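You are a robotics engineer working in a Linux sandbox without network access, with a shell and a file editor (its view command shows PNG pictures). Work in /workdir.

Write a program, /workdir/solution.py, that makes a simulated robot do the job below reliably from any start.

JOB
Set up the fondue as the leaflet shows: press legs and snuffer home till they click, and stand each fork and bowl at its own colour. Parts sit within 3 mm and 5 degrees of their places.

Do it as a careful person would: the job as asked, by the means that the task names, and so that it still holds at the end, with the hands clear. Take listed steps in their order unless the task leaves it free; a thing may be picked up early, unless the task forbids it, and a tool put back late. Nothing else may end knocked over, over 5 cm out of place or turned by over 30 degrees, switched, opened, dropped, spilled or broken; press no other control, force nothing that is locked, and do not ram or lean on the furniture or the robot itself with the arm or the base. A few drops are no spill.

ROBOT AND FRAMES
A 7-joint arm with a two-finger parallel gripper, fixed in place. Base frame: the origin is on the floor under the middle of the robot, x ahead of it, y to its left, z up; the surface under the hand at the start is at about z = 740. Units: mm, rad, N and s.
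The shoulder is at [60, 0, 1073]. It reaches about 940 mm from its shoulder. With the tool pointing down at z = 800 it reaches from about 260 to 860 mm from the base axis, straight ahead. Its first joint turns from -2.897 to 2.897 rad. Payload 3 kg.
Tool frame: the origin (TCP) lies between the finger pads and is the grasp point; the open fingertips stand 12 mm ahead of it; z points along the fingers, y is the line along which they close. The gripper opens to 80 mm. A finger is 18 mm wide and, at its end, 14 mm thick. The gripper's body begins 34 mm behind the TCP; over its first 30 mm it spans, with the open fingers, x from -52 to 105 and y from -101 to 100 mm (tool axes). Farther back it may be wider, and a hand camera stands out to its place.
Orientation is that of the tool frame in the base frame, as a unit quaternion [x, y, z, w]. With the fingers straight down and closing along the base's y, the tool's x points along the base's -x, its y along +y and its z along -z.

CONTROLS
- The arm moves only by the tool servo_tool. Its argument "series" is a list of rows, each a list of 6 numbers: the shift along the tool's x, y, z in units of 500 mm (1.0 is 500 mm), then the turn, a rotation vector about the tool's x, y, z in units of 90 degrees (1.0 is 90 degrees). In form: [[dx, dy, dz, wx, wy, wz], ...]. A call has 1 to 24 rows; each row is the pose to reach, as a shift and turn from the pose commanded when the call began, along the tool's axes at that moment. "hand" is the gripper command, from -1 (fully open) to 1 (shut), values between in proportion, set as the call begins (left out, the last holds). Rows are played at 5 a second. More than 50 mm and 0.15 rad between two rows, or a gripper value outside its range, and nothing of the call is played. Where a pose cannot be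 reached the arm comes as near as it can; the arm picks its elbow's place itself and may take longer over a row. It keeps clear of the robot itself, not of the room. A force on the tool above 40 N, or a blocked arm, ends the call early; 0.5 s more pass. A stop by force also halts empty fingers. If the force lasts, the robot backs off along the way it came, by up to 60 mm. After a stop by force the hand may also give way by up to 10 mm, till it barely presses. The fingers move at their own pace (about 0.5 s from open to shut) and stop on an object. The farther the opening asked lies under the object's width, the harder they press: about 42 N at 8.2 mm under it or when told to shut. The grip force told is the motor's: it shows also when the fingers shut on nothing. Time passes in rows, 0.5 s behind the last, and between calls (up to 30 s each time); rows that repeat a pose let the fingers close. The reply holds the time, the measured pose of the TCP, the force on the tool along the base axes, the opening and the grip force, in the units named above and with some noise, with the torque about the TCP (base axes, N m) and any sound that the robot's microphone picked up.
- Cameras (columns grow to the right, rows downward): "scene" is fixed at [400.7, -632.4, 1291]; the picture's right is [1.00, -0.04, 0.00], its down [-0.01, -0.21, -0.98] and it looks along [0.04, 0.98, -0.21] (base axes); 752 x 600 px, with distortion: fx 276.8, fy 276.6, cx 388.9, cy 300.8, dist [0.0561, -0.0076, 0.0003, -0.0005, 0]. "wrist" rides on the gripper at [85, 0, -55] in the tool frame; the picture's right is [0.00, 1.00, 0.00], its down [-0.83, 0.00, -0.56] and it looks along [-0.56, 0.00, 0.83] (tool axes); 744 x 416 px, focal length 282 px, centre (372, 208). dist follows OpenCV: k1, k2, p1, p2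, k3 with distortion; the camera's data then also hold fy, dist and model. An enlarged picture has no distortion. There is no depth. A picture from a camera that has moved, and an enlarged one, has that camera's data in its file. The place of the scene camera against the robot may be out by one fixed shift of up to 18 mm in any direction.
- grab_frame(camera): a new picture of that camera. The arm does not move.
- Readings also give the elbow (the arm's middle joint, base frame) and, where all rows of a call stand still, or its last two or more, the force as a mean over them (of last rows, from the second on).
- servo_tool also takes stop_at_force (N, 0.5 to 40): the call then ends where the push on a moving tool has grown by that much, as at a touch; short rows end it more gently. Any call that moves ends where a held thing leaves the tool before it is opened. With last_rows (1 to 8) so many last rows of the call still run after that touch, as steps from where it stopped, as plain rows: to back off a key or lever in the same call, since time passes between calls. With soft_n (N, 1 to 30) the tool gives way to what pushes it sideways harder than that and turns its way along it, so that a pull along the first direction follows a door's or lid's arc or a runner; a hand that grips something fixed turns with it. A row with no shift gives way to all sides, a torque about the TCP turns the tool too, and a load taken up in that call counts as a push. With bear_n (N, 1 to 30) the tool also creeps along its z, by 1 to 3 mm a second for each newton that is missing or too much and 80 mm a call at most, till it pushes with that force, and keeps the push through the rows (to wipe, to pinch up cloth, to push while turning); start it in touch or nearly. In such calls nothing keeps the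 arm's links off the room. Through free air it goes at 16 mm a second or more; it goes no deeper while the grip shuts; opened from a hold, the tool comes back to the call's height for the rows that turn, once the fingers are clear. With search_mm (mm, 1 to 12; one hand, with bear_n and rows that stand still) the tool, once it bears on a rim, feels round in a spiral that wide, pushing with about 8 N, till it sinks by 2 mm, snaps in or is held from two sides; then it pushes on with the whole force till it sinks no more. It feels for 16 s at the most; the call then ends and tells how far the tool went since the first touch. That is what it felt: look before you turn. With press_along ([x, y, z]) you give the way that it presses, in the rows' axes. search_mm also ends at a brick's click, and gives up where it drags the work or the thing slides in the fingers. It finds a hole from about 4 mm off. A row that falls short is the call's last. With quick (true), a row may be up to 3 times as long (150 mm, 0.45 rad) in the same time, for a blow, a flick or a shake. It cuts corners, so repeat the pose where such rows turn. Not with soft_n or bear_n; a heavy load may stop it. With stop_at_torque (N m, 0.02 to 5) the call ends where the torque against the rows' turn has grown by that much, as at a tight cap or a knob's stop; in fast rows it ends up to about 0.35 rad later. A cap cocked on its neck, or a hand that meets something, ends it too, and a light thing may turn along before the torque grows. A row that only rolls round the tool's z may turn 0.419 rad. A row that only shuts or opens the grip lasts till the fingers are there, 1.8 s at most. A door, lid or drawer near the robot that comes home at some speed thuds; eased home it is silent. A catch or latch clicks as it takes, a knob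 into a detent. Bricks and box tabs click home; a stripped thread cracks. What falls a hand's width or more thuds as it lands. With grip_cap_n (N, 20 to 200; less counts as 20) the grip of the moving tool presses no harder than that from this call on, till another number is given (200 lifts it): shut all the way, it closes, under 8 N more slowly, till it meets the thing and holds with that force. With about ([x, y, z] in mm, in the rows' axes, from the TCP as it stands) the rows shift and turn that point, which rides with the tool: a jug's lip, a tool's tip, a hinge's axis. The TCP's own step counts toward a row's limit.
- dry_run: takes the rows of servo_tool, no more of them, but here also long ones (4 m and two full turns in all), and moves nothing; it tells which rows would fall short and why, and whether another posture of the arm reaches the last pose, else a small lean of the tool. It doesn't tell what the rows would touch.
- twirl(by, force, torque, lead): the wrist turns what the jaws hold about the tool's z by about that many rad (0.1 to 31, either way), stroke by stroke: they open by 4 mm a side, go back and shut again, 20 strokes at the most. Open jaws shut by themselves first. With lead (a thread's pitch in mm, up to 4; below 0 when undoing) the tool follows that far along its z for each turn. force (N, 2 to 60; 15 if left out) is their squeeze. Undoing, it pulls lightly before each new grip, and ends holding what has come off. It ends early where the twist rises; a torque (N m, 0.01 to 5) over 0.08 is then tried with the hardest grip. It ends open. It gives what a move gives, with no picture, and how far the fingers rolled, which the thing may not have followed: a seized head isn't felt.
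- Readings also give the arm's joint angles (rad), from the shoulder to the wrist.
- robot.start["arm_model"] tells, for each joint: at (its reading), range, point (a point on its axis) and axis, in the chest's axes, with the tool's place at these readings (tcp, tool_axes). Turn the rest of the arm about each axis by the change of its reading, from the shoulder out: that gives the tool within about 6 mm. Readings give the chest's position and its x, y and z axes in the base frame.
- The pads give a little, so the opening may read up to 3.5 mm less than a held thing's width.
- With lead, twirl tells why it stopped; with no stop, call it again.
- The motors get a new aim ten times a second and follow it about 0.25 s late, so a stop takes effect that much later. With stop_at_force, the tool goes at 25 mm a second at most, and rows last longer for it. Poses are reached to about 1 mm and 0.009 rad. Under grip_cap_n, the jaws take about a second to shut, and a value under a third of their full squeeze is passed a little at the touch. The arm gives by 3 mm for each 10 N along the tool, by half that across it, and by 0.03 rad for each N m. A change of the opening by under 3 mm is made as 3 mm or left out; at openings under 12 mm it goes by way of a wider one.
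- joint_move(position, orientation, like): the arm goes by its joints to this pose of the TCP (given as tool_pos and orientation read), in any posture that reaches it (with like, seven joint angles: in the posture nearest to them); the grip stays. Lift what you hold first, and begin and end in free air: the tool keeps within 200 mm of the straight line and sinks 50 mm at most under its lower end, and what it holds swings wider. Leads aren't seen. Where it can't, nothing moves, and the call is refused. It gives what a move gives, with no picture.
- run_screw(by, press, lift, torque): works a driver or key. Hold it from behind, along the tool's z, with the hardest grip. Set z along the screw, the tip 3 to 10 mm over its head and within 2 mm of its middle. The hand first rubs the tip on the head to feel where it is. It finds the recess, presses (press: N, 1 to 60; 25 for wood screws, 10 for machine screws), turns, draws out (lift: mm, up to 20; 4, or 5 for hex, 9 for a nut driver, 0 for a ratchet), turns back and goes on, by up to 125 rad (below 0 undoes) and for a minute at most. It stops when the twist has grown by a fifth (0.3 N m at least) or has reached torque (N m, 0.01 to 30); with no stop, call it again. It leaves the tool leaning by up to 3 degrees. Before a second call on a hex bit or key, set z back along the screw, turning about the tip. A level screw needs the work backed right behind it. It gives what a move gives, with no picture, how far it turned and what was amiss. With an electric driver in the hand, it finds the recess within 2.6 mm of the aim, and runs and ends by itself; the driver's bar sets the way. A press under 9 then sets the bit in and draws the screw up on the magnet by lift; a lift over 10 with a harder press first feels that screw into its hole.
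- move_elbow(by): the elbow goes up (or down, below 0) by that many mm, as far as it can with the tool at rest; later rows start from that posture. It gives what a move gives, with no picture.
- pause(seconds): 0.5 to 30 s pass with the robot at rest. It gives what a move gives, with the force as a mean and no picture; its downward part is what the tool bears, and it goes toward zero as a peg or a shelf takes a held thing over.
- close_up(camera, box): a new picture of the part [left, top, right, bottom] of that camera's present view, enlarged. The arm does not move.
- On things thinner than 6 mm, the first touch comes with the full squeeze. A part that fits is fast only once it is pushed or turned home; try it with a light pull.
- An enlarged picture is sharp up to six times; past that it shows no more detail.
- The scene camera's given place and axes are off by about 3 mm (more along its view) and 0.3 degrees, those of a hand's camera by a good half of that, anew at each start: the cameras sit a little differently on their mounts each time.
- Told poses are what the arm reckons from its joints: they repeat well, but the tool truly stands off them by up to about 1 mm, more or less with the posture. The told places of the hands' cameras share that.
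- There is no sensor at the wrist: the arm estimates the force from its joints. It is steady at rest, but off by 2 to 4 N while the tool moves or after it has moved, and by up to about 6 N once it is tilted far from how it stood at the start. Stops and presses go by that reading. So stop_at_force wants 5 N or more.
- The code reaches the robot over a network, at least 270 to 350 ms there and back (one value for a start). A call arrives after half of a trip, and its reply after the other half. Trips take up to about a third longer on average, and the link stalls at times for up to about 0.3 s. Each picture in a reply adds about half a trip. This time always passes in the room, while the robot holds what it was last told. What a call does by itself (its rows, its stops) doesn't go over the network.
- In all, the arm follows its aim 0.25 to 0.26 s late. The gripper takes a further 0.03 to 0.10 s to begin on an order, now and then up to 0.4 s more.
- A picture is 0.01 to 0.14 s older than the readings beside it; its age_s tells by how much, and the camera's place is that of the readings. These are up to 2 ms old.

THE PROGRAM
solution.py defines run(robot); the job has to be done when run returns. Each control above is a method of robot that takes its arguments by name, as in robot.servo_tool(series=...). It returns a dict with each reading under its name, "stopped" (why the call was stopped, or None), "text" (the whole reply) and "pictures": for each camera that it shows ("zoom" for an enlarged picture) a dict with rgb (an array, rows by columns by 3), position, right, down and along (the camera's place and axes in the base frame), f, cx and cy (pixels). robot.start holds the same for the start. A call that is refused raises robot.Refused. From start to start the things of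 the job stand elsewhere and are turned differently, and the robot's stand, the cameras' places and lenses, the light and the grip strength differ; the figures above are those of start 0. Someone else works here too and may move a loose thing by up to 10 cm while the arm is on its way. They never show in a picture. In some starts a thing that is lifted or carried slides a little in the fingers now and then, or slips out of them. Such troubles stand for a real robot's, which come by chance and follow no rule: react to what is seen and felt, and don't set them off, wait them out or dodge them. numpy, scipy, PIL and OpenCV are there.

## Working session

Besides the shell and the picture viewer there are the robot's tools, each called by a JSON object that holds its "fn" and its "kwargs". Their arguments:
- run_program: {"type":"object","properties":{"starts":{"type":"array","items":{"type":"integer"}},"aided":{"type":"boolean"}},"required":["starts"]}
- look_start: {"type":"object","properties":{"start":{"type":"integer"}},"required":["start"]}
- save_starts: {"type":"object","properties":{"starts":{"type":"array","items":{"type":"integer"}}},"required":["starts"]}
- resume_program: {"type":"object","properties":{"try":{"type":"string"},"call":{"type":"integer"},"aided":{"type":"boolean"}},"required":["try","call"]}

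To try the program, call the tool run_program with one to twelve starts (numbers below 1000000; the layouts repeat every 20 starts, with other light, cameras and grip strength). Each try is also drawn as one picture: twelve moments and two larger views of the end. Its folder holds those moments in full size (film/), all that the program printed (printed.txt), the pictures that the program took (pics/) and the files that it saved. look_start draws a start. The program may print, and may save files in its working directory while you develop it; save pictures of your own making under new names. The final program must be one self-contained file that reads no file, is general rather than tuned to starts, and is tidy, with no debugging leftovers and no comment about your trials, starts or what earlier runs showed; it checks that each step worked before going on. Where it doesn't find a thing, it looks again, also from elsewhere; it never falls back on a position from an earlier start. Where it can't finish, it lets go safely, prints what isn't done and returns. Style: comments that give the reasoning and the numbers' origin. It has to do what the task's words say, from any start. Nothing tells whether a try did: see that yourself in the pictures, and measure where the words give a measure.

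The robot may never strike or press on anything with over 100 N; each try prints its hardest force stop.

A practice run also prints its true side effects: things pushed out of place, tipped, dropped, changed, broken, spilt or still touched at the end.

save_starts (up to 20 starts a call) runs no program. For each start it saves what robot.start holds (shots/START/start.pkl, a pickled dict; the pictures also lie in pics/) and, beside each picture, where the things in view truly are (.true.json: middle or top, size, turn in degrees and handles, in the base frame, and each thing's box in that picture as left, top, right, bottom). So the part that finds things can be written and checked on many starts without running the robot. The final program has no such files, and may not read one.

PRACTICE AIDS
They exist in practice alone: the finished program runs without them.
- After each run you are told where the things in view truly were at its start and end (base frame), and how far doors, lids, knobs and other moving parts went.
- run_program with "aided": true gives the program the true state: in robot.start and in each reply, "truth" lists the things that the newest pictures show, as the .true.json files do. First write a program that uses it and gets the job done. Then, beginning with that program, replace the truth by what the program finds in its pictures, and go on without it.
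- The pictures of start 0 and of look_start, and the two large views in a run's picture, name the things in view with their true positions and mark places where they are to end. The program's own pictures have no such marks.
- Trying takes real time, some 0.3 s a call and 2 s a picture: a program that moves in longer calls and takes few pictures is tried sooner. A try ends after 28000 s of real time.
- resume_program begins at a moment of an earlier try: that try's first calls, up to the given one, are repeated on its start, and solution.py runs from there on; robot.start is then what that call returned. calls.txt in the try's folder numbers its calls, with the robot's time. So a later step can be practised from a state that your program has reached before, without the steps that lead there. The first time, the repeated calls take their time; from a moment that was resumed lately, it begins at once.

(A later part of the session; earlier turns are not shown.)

View /workdir/pics/a.png

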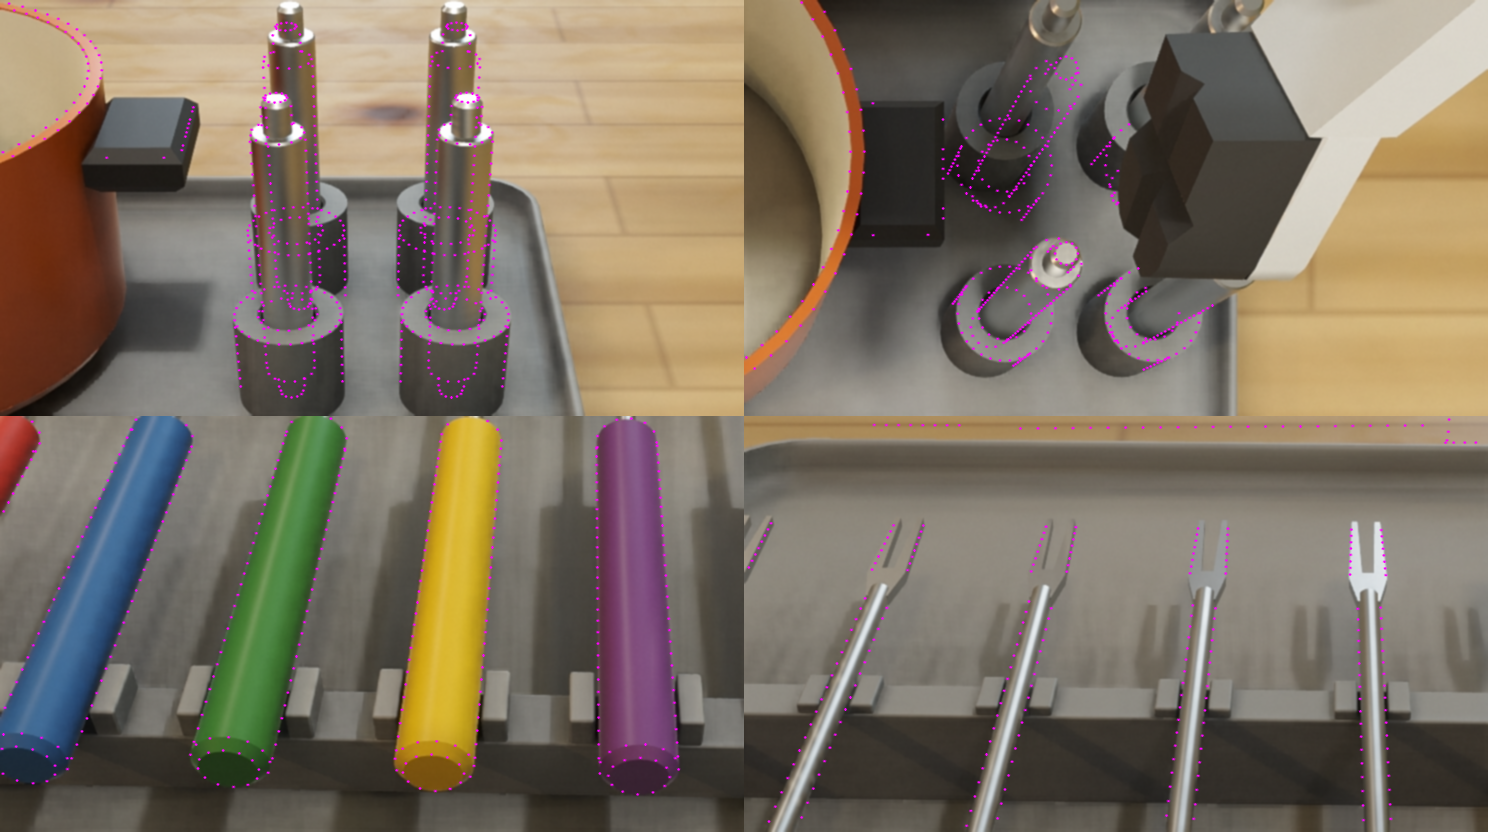

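```bash
cd /workdir && ls && cat src/a_shapes.py
```

```text
__pycache__
dev
pics
runs
shots
solution.py
src
start0
"""Sets up the fondue set as its leaflet shows.

The leaflet's order is: board (it lies ready), burner, snuffer, four legs, ring, pot, six forks,
three bowls. Every part goes through the same cycle: find it, plan a grasp and a low carry, take
it, see how it sits in the fingers, bring it over its seat, feel it home, let go, and look whether
it sits right. A part that slips out or sits wrong is found again and goes through the cycle anew.

Things are found by laying their known outlines over the edges in the wrist camera's pictures.
Poses are 4 x 4 matrices in the base frame; lengths are mm, angles rad, forces N.
"""
import cv2
import numpy as np
from numpy.linalg import inv, norm
from scipy.optimize import least_squares
from scipy.spatial.transform import Rotation

DEG = np.pi / 180
UP = np.array([0.0, 0.0, 1.0])


# ---------------------------------------------------------------------------------------------
# Poses
# ---------------------------------------------------------------------------------------------

def pose(place=(0, 0, 0), axes=np.eye(3)):
    T = np.eye(4)
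    T[:3, :3], T[:3, 3] = axes, place
    return T


def turn(vector):
    return cv2.Rodrigues(np.array(vector, float))[0]


def spin(angle, place=(0, 0, 0)):
    return pose(place, turn(UP * angle))


def turn_vector(axes):
    return Rotation.from_matrix(axes).as_rotvec()


def squared_up(axes):
    u, _, v = np.linalg.svd(axes)
    return u @ v


def carried(T, points):
    return np.asarray(points, float) @ T[:3, :3].T + T[:3, 3]


def shifted(T, by):
    return pose(T[:3, 3] + by, T[:3, :3])


def at_height(T, z):
    return shifted(T, UP * (z - T[2, 3]))


def unit(v):
    return v / (norm(v, axis=-1, keepdims=True) + 1e-12)


def heading(angle):
    return np.array([np.cos(angle), np.sin(angle), 0.0])


def bearing(v):
    return np.arctan2(v[1], v[0])


def wrapped(angle, period=2 * np.pi):
    return (angle + period / 2) % period - period / 2


def lean(T):
    """Angle between the pose's z axis and the vertical."""
    return np.arccos(np.clip(T[2, 2], -1, 1))


def apart(A, B):
    """Distance and angle between two poses."""
    return norm(A[:3, 3] - B[:3, 3]), norm(turn_vector(A[:3, :3].T @ B[:3, :3]))


def subdivided(way, mm, rad):
    """The poses after way[0] along straight moves through way, at most mm and rad apart."""
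    out = []
    for A, B in zip(way, way[1:]):
        move, roll = B[:3, 3] - A[:3, 3], turn_vector(A[:3, :3].T @ B[:3, :3])
        n = max(1, int(np.ceil(max(norm(move) / mm, norm(roll) / rad))))
        out += [pose(A[:3, 3] + move * i / n, A[:3, :3] @ turn(roll * i / n))
                for i in range(1, n + 1)]
    return out


def tool_pose(place, facing, tilt=0.0):
    """The tool with its camera looking towards the bearing `facing`, and the fingers tilted that
    way from straight down. A positive tilt thus brings the camera low, a negative one high."""
    z = heading(facing) * np.sin(tilt) - UP * np.cos(tilt)
    x = -heading(facing) * np.cos(tilt) - UP * np.sin(tilt)
    return pose(place, np.c_[x, np.cross(z, x), z])


# ---------------------------------------------------------------------------------------------
# The set's parts. All sizes were triangulated from enlarged pictures (to about 0.2 mm). A part's
# origin is the middle of its foot and its z points up, as it stands in the finished set.
# ---------------------------------------------------------------------------------------------

def circle(x, y, z, r, n):
    a = np.arange(n) * 2 * np.pi / n
    return (np.c_[x + r * np.cos(a), y + r * np.sin(a), np.full(n, z)],
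            np.c_[-np.sin(a), np.cos(a), np.zeros(n)])


def segment(a, b, step=2.5):
    a, b = np.array(a, float), np.array(b, float)
    n = int(np.clip(norm(b - a) / step, 3, 24))
    return a + (b - a) * ((np.arange(n) + 0.5) / n)[:, None], np.tile(unit(b - a), (n, 1))


class Shape:
    """solids: cylinders (x, y, z0, z1, radius, bore), which hide and are in the way;
    sides: those stretches (x, y, z0, z1, radius) whose flanks show as two straight edges;
    rims: circles (x, y, z, radius) and lines: pairs of points that show as edges;
    paint: (colour, points) that tell the part from others of its size."""

    def __init__(self, solids, rims, sides=(), lines=(), paint=None):
        self.solids, self.sides = np.array(solids, float), sides
        self.colour, self.spots = (paint[0], np.array(paint[1], float)) if paint else (None, None)
        edges = [circle(*rim, int(np.clip(2.2 * rim[3], 12, 80))) for rim in rims]
        edges += [segment(*line) for line in lines]
        self.points, self.tangents = (np.vstack(e) for e in zip(*edges))
        self.height = self.solids[:, 3].max()
        self.middle = UP * self.height / 2
        self.radius = max(np.hypot(np.hypot(x, y) + r, max(abs(z - self.height / 2) for z in zs))
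                          for x, y, *zs, r, _ in self.solids)
        self.hull = np.vstack([circle(x, y, z, r, int(np.clip(r / 2, 6, 36)))[0]
                               for x, y, z0, z1, r, _ in self.solids
                               for z in np.linspace(z0, z1, 2 + int((z1 - z0) / 12))])

    def hides(self, points, eye, slack):
        """Which points (part frame) lie behind one of the solids, each shrunk by slack."""
        x, y, z0, z1, r, bore = self.solids.T[:, :, None]
        ray = eye - points
        rise = np.where(abs(ray[:, 2]) < 1e-6, 1e-6, ray[:, 2])
        a, b = (z0 + slack - points[:, 2]) / rise, (z1 - slack - points[:, 2]) / rise
        t0, t1 = np.maximum(np.minimum(a, b), 0), np.minimum(np.maximum(a, b), 1)
        px, py = points[:, 0] - x, points[:, 1] - y
        nearest = -(px * ray[:, 0] + py * ray[:, 1]) / (ray[:, 0] ** 2 + ray[:, 1] ** 2 + 1e-9)
        d0, d1, least = (np.hypot(px + t * ray[:, 0], py + t * ray[:, 1])
                         for t in (t0, t1, np.clip(nearest, t0, t1)))
        return ((t0 < t1) & (least < r - slack) & (np.maximum(d0, d1) > bore + slack)).any(0)

    def outline(self, T, eye, others=()):
        """Points and directions (part frame) of the edges that an eye sees of the part at T."""
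        local = carried(inv(T), eye)
        edges = [(self.points, self.tangents)]
        for x, y, z0, z1, r in self.sides:
            to_eye = local[:2] - (x, y)
            if norm(to_eye) > 1.5 * r:
                for side in (-1, 1):
                    at = r * heading(bearing(to_eye) + side * np.arccos(r / norm(to_eye)))
                    edges.append(segment(at + (x, y, z0), at + (x, y, z1)))
        points, tangents = (np.vstack(e) for e in zip(*edges))
        seen = ~self.hides(points, local, 0.45)
        for other in others:
            into = inv(other.pose)
            seen &= ~other.shape.hides(carried(into @ T, points), carried(into, eye), -0.8)
        return points[seen], tangents[seen]


# Heights above the table of the faces that things stand on.
TRAY, RAILS, DECK = 4.0, 12.0, 20.0

# Places on the board. Its y points to the fork tubes, its x along the pot's handles.
SOCKETS = [62 * heading(a * DEG) for a in (135, 45, 225, 315)]
TUBES = {colour: 118 * heading((35 + 22 * i) * DEG)
         for i, colour in enumerate(("white", "purple", "yellow", "green", "blue", "red"))}
COASTERS = {"green": 106 * heading(310 * DEG), "yellow": 106 * heading(270 * DEG),
            "red": 106 * heading(230 * DEG)}

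BOARD = Shape(
    solids=[(0, 0, 0, DECK, 140, -9)]
    + [(x, y, DECK, 29, 11.1, 4.6) for x, y, _ in SOCKETS]
    + [(x, y, DECK, 26, 32.1, 30.3) for x, y, _ in [(0, 0, 0), *COASTERS.values()]]
    + [(x, y, DECK, 75, 8.5, 6.0) for x, y, _ in TUBES.values()],
    rims=[(x, y, 28.9, r) for x, y, _ in SOCKETS for r in (11.1, 4.65)]
    + [(x, y, 25.8, r) for x, y, _ in [(0, 0, 0), *COASTERS.values()] for r in (32.1, 30.3)]
    + [(x, y, 75, r) for x, y, _ in TUBES.values() for r in (8.5, 6.0)],
    sides=[(x, y, 25, 73, 8.5) for x, y, _ in TUBES.values()])
BOARD_EDGE = Shape(solids=[(0, 0, 0, DECK, 140, -9)], rims=[(0, 0, DECK, 139.5), (0, 0, 26, 31.2)])

BURNER = Shape(
    solids=[(0, 0, 0, 26, 28, -9), (0, 0, 26, 34, 23.5, -9), (0, 0, 34, 35, 22.5, -9)],
    rims=[(0, 0, 35, 20), (0, 0, 34.9, 22.5), (0, 0, 25.9, 28)], sides=[(0, 0, 3, 25, 28)],
    paint=("blue", [(0, 0, 35), *circle(0, 0, 35, 14, 8)[0]]))

SNUFFER = Shape(
    solids=[(0, 0, 0, 12, 28, -9), (0, 0, 12, 26, 8, -9), (0, 0, 26, 27, 7, -9)],
    rims=[(0, 0, 11.9, 28), (0, 0, 0, 28), (0, 0, 26.9, 7)],
    sides=[(0, 0, 1, 11, 28), (0, 0, 13, 25, 8)],
    paint=("dark", [(0, 0, 27), *circle(0, 0, 12, 20, 8)[0]]))

LEG = Shape(
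    solids=[(0, 0, 0, 8, 3.5, -9), (0, 0, 8, 76, 6.5, -9), (0, 0, 76, 84, 3.5, -9)],
    rims=[(0, 0, 84, 2.7), (0, 0, 75.6, 6.3), (0, 0, 8.2, 6.4), (0, 0, 0.5, 3.1)],
    sides=[(0, 0, 1, 8, 3.5), (0, 0, 9, 75, 6.5), (0, 0, 76.5, 83, 3.5)])
CUP = Shape(solids=[(0, 0, 0, 25.5, 14, 7.5)], rims=[(0, 0, 25.5, 14), (0, 0, 25.5, 7.8)],
            sides=[(0, 0, 2, 24, 14)])

RING = Shape(
    solids=[(0, 0, 0, 9, 73, 51)],
    rims=[(0, 0, 8.9, 73), (0, 0, 8.9, 52.5), (0, 0, 0, 73), (0, 0, 0, 51)]
    + [(x, y, 8.9, 4.1) for x, y, _ in SOCKETS] * 2,
    paint=("dark", circle(0, 0, 9, 63, 12)[0]))

POT = Shape(
    solids=[(0, 0, 0, 5, 50, -9), (0, 0, 5, 75, 66, 62.6)]
    + [(x, y, 56, 66, 11, -9) for x in (-77, 77) for y in (-8, 8)],
    rims=[(0, 0, 75, 66), (0, 0, 75, 62.6)],
    lines=[line for x in (-1, 1) for line in (
        ((87.5 * x, -14, 64), (87.5 * x, 14, 64)), ((68 * x, -17, 64), (85 * x, -17, 64)),
        ((68 * x, 17, 64), (85 * x, 17, 64)))])


def bowl_shape(colour):
    return Shape(solids=[(0, 0, 0, 36, 28, -9)], rims=[(0, 0, 36, 28), (0, 0, 35.9, 24.9)],
                 sides=[(0, 0, 3, 34, 28)],
                 paint=(colour, [(0, 0, 32), *circle(0, 0, 32, 15, 6)[0],
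                                 *circle(0, 0, 36, 26.5, 8)[0]]))


def fork_shape(colour):
    """The origin is between the tines' points; the tines spread along x."""
    return Shape(
        solids=[(0, 0, 0, 130, 2.15, -9), (0, 0, 130, 210, 6, -9)],
        rims=[(0, 0, 210, 4.6), (0, 0, 208.6, 6), (0, 0, 131.4, 6)],
        sides=[(0, 0, 32, 128, 2.15), (0, 0, 132, 170, 6), (0, 0, 170, 208, 6)],
        lines=[((3.0 * s, 0, 0), (3.5 * s, 0, 22)) for s in (-1, 1)],
        paint=(colour, [(0, 0, z) for z in (170, 138, 149, 160, 180, 191, 202)]))


class Thing:
    """A shape and where it is believed to be (None while that isn't known)."""

    def __init__(self, name, shape, T=None):
        self.name, self.shape, self.pose = name, shape, T

    @property
    def middle(self):
        return carried(self.pose, self.shape.middle)
```

```bash
cd /workdir && cat src/b_vision.py && cat dev/build.sh && ls dev runs
```

```text
# ---------------------------------------------------------------------------------------------
# Seeing
# ---------------------------------------------------------------------------------------------

# Hue (degrees, from and to) and least saturation of the paints. The gaps leave room for a colour
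# cast; the wooden table and board lie between red and yellow.
PAINTS = {"red": (-25, 14, 0.42), "yellow": (36, 66, 0.55), "green": (62, 170, 0.18),
          "blue": (185, 240, 0.25), "purple": (255, 335, 0.22)}


def finger_corners(gap, side):
    """Tool-frame corners of a finger's tip and of its shank, measured in side views."""
    def ring(z, half, thick):
        return [(x, side * (gap / 2 + y), z) for x in (-half, half) for y in (0, thick)]
    return ring(11.5, 9, 14) + ring(-6, 9, 14), \
        ring(-6, 9, 14) + ring(-22, 10.5, 26) + ring(-36, 10.5, 26)


class View:
    """One picture with its camera. `tool` is where the tool was when it was taken."""

    def __init__(self, picture, told_mount, mount, gap):
        axes = squared_up(np.c_[picture["right"], picture["down"], picture["along"]])
        self.tool = pose(picture["position"], axes) @ inv(told_mount)
        self.f = picture["f"]
        self.centre = np.array([picture["cx"], picture["cy"]]) - 0.5  # as an array index
        self.image = cv2.GaussianBlur(np.asarray(picture["rgb"], np.float32), (0, 0), 0.8)
        self.size = np.array(self.image.shape[1::-1])
        self.cache = {}
        self.remount(mount)
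        self.open = np.ones(self.image.shape[:2], np.uint8)
        for side in (-1, 1):
            for corners in finger_corners(gap, side):
                hull = cv2.convexHull(self.pixels(carried(self.tool, corners)).astype(np.int32))
                cv2.fillConvexPoly(self.open, hull, 0)
                cv2.polylines(self.open, [hull], True, 0, int(self.f / 70))
        self.open[:2], self.open[-2:], self.open[:, :2], self.open[:, -2:] = 0, 0, 0, 0

    def remount(self, mount):
        self.camera = self.tool @ mount
        self.eye = self.camera[:3, 3]

    def depth(self, points):
        return np.maximum((points - self.eye) @ self.camera[:3, 2], 1.0)

    def pixels(self, points):
        v = (points - self.eye) @ self.camera[:3, :3]
        return self.centre + self.f * v[..., :2] / np.maximum(v[..., 2:], 1.0)

    def index(self, pixels):
        whole = np.clip(np.rint(pixels), 0, self.size - 1).astype(np.int32)
        return whole[..., 1], whole[..., 0]

    def shows(self, points):
        """Whether the points are in the picture and not behind a finger."""
        return self.open[self.index(self.pixels(points))] > 0

    def normals(self, points, tangents):
        along = unit(self.pixels(points + 0.1 * tangents) - self.pixels(points))
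        return np.stack([along[..., 1], -along[..., 0]], -1)

    def painted(self, colour):
        """Mask of the pixels that may be of this colour."""
        if colour not in self.cache:
            hue, saturation, value = cv2.split(cv2.cvtColor(self.image / 255, cv2.COLOR_RGB2HSV))
            if colour in PAINTS:
                first, last, least = PAINTS[colour]
                mask = ((hue - first) % 360 < last - first) & (saturation > least)
            elif colour == "dark":
                mask = (saturation < 0.45) & (value < 0.52)
            else:
                mask = (saturation < 0.38) & (value > 0.35)
            self.cache[colour] = mask & (self.open > 0)
        return self.cache[colour]

    def edge_field(self, width):
        """Per pixel the doubled direction of the colour gradient, with a length that nears 1 at
        any clear edge. So an outline scores by how much of it lies on edges of its own direction,
        not by their contrast. `width` (pixels) is how far off an edge still counts."""
        level = int(np.clip(np.round(2 * np.log2(max(width, 1))), 0, 7))
        if level not in self.cache:
            blur = 2 ** (level / 2)
            image = cv2.GaussianBlur(self.image, (0, 0), 0.45 * blur) if level else self.image
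            gx, gy = (cv2.Sobel(image, -1, *d) * (blur ** 0.7 / 8) for d in ((1, 0), (0, 1)))
            xx, yy, xy = (gx * gx).sum(2), (gy * gy).sum(2), (gx * gy).sum(2)
            # A gradient of 5 grey levels per pixel, well above the grain, counts half.
            self.cache[level] = (np.dstack([xx - yy, 2 * xy])
                                 * (self.open / (xx + yy + 25))[..., None]).astype(np.float32)
        return self.cache[level]

    def edges_near(self, pixels, normals, reach):
        """The sub-pixel place of the best edge within reach along each normal, and if found."""
        steps = np.arange(-np.ceil(reach.max()) - 1, np.ceil(reach.max()) + 1.1, 0.5)
        at = (pixels[:, None] + steps[:, None] * normals[:, None]).astype(np.float32)
        profile = cv2.remap(self.image, at[..., 0], at[..., 1], cv2.INTER_LINEAR,
                            borderMode=cv2.BORDER_REPLICATE)
        slope, steps = norm(profile[:, 2:] - profile[:, :-2], axis=2), steps[1:-1]
        peak = (slope[:, 1:-1] >= slope[:, :-2]) & (slope[:, 1:-1] > slope[:, 2:])
        off = steps[1:-1] / reach[:, None]
        merit = np.sqrt(slope[:, 1:-1]) * np.exp(-off ** 2) * peak * (abs(off) < 1.1)
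        k, i = merit.argmax(1) + 1, np.arange(len(pixels))
        a, b, c = slope[i, k - 1], slope[i, k], slope[i, k + 1]
        shift = steps[k] + 0.25 * (a - c) / np.minimum(a - 2 * b + c, -1e-6)
        return pixels + shift[:, None] * normals, (merit.max(1) > 0) & (b > 3)


def scores(view, shape, T, shifts, slack, others=(), most=160):
    """How well the shape matches at T moved by each of the shifts: about 0 for no match, 0.5 to
    0.9 for a true one. Edges may be off by slack (mm). What is out of sight lowers it a little."""
    points, tangents = shape.outline(T, view.eye, others)
    if len(points) < 8:
        return np.zeros(len(shifts))
    keep = np.linspace(0, len(points) - 1, min(len(points), most)).astype(int)
    points, tangents = carried(T, points[keep]), tangents[keep] @ T[:3, :3].T
    n = view.normals(points, tangents)
    doubled = np.c_[n[:, 0] ** 2 - n[:, 1] ** 2, 2 * n[:, 0] * n[:, 1]].astype(np.float32)
    field = view.edge_field(slack * view.f / np.median(view.depth(points)))
    at = view.index(view.pixels(points + shifts[:, None]))
    seen = view.open[at].sum(1)
    score = np.einsum("kmc,mc->k", field[at], doubled) / np.maximum(seen + 4, 0.45 * len(points))
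    if shape.colour:
        at = view.index(view.pixels(carried(T, shape.spots) + shifts[:, None]))
        share = (view.painted(shape.colour)[at].sum(1) + 0.5) / (view.open[at].sum(1) + 0.5)
        score *= 0.3 + 0.7 * np.minimum(share / 0.55, 1)  # glare may wash out some of the spots
    return score


def score(view, shape, T, others=()):
    return scores(view, shape, T, np.zeros((1, 3)), 0.4, others, 400)[0]


def grid(reach, step, first=(1, 0, 0), second=(0, 1, 0)):
    a = np.arange(-np.ceil(reach / step), np.ceil(reach / step) + 0.5) * step
    return (a[:, None, None] * np.array(first) + a[:, None] * np.array(second)).reshape(-1, 3)


def best_match(view, shape, poses, shifts, slack, others=()):
    """The best of the poses, each moved by each of the shifts."""
    table = np.array([scores(view, shape, T, shifts, slack, others) for T in poses])
    i, k = np.unravel_index(table.argmax(), table.shape)
    return shifted(poses[i], shifts[k])


def sweep(view, shape, postures, centre, reach, step, count):
    """The best distinct matches within reach of centre; postures are poses over the origin.
    The outline changes little over a tile of 60 mm, so it is worked out once for each tile."""
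    tile, found = grid(30, step), []
    probe = shape.spots[0] if shape.colour else shape.middle
    for offset in grid(max(reach - 30, 0), 60):
        for posture in postures:
            T = shifted(posture, offset + (centre[0], centre[1], 0))
            probes = carried(T, probe) + tile
            mask = view.painted(shape.colour) if shape.colour else view.open > 0
            shifts = tile[mask[view.index(view.pixels(probes))] & (norm(tile + offset, axis=1)
                                                                    < reach)]
            if len(shifts):
                values = scores(view, shape, T, shifts, step, most=90)
                for _ in range(3):
                    k = values.argmax()
                    found.append((values[k], shifted(T, shifts[k])))
                    values[norm(shifts - shifts[k], axis=1) < 10] = -1
    best = []
    for value, T in sorted(found, key=lambda f: -f[0]):
        if len(best) < count and value > 0.15 and all(
                norm(carried(T, shape.middle) - carried(B, shape.middle)) > 10
                or T[:3, 2] @ B[:3, 2] < 0.9 for B in best):
            best.append(T)
    return best


def fit(views, shape, T, spread, others=(), frame=None, reaches=(1.6, 1.0, 0.6)):
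    """Least-squares pose of the shape on the edges near T. spread is how far it may plausibly be
    off: three shifts and three turns in `frame` (the base's axes at the part, if not given)."""
    frame = pose(T[:3, 3]) if frame is None else frame
    spread, inside, x = np.array(spread, float), inv(frame) @ T, np.zeros(6)

    def placed(x):
        return frame @ pose(x[:3] * spread[:3], turn(x[3:] * spread[3:])) @ inside

    def misses(x):
        return np.concatenate([((view.pixels(carried(placed(x), p)) - e) * n).sum(1) / blur
                               for view, p, e, n, blur in pairs])

    for reach in reaches:
        now, pairs = placed(x), []
        for view in views:
            points, tangents = shape.outline(now, view.eye, others)
            seen = view.shows(carried(now, points))
            if seen.sum() >= 8:
                points, world = points[seen], carried(now, points[seen])
                n = view.normals(world, tangents[seen] @ now[:3, :3].T)
                scale = view.f / view.depth(world)
                edge, ok = view.edges_near(view.pixels(world), n, np.maximum(reach * scale, 1.5))
                # An edge is good to 0.3 pixels, and the model to 0.1 mm.
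                pairs.append((view, points[ok], edge[ok], n[ok], np.hypot(0.3, 0.1 * scale[ok])))
        if sum(len(pair[1]) for pair in pairs) < 8:
            break
        for _ in range(4):
            r = misses(x)
            J = np.array([(misses(x + 1e-3 * d) - r) / 1e-3 for d in np.eye(6)]).T
            # Strays count little, and neighbours err alike: some 40 points are independent.
            w = min(1, 40 / len(r)) / (1 + (r / max(2, 2.5 * np.median(abs(r)))) ** 2)
            x = x - np.linalg.solve(J.T @ (J * w[:, None]) + np.eye(6), J.T @ (r * w) + x)
    return placed(x)
#!/bin/bash
# build.sh [dev]: concatenates src/*.py; with "dev" the recorder is appended
cd /workdir; cat src/*.py > dev/sol.py; cp dev/sol.py solution.py
if [ "$1" = dev ]; then cat dev/hook.py >> solution.py; fi
python3 -m py_compile solution.py && wc -l solution.py
dev:
base.py
build.sh
cal005.npy
ex1.py
ex2.py
ex3.py
ex4.py
ex5.py
ex6.py
ex7.py
geo.py
k1.py
k2.py
k3.py
kin.py
m1.py
m2.py
m3.py
m4.py
mont.py
sol.py
t1.py
t2.py
vis.py

runs:
002_start1
003_start9
004_start9
005_start9
006_start10
007_start0
008_start9
009_start13
010_start13
```

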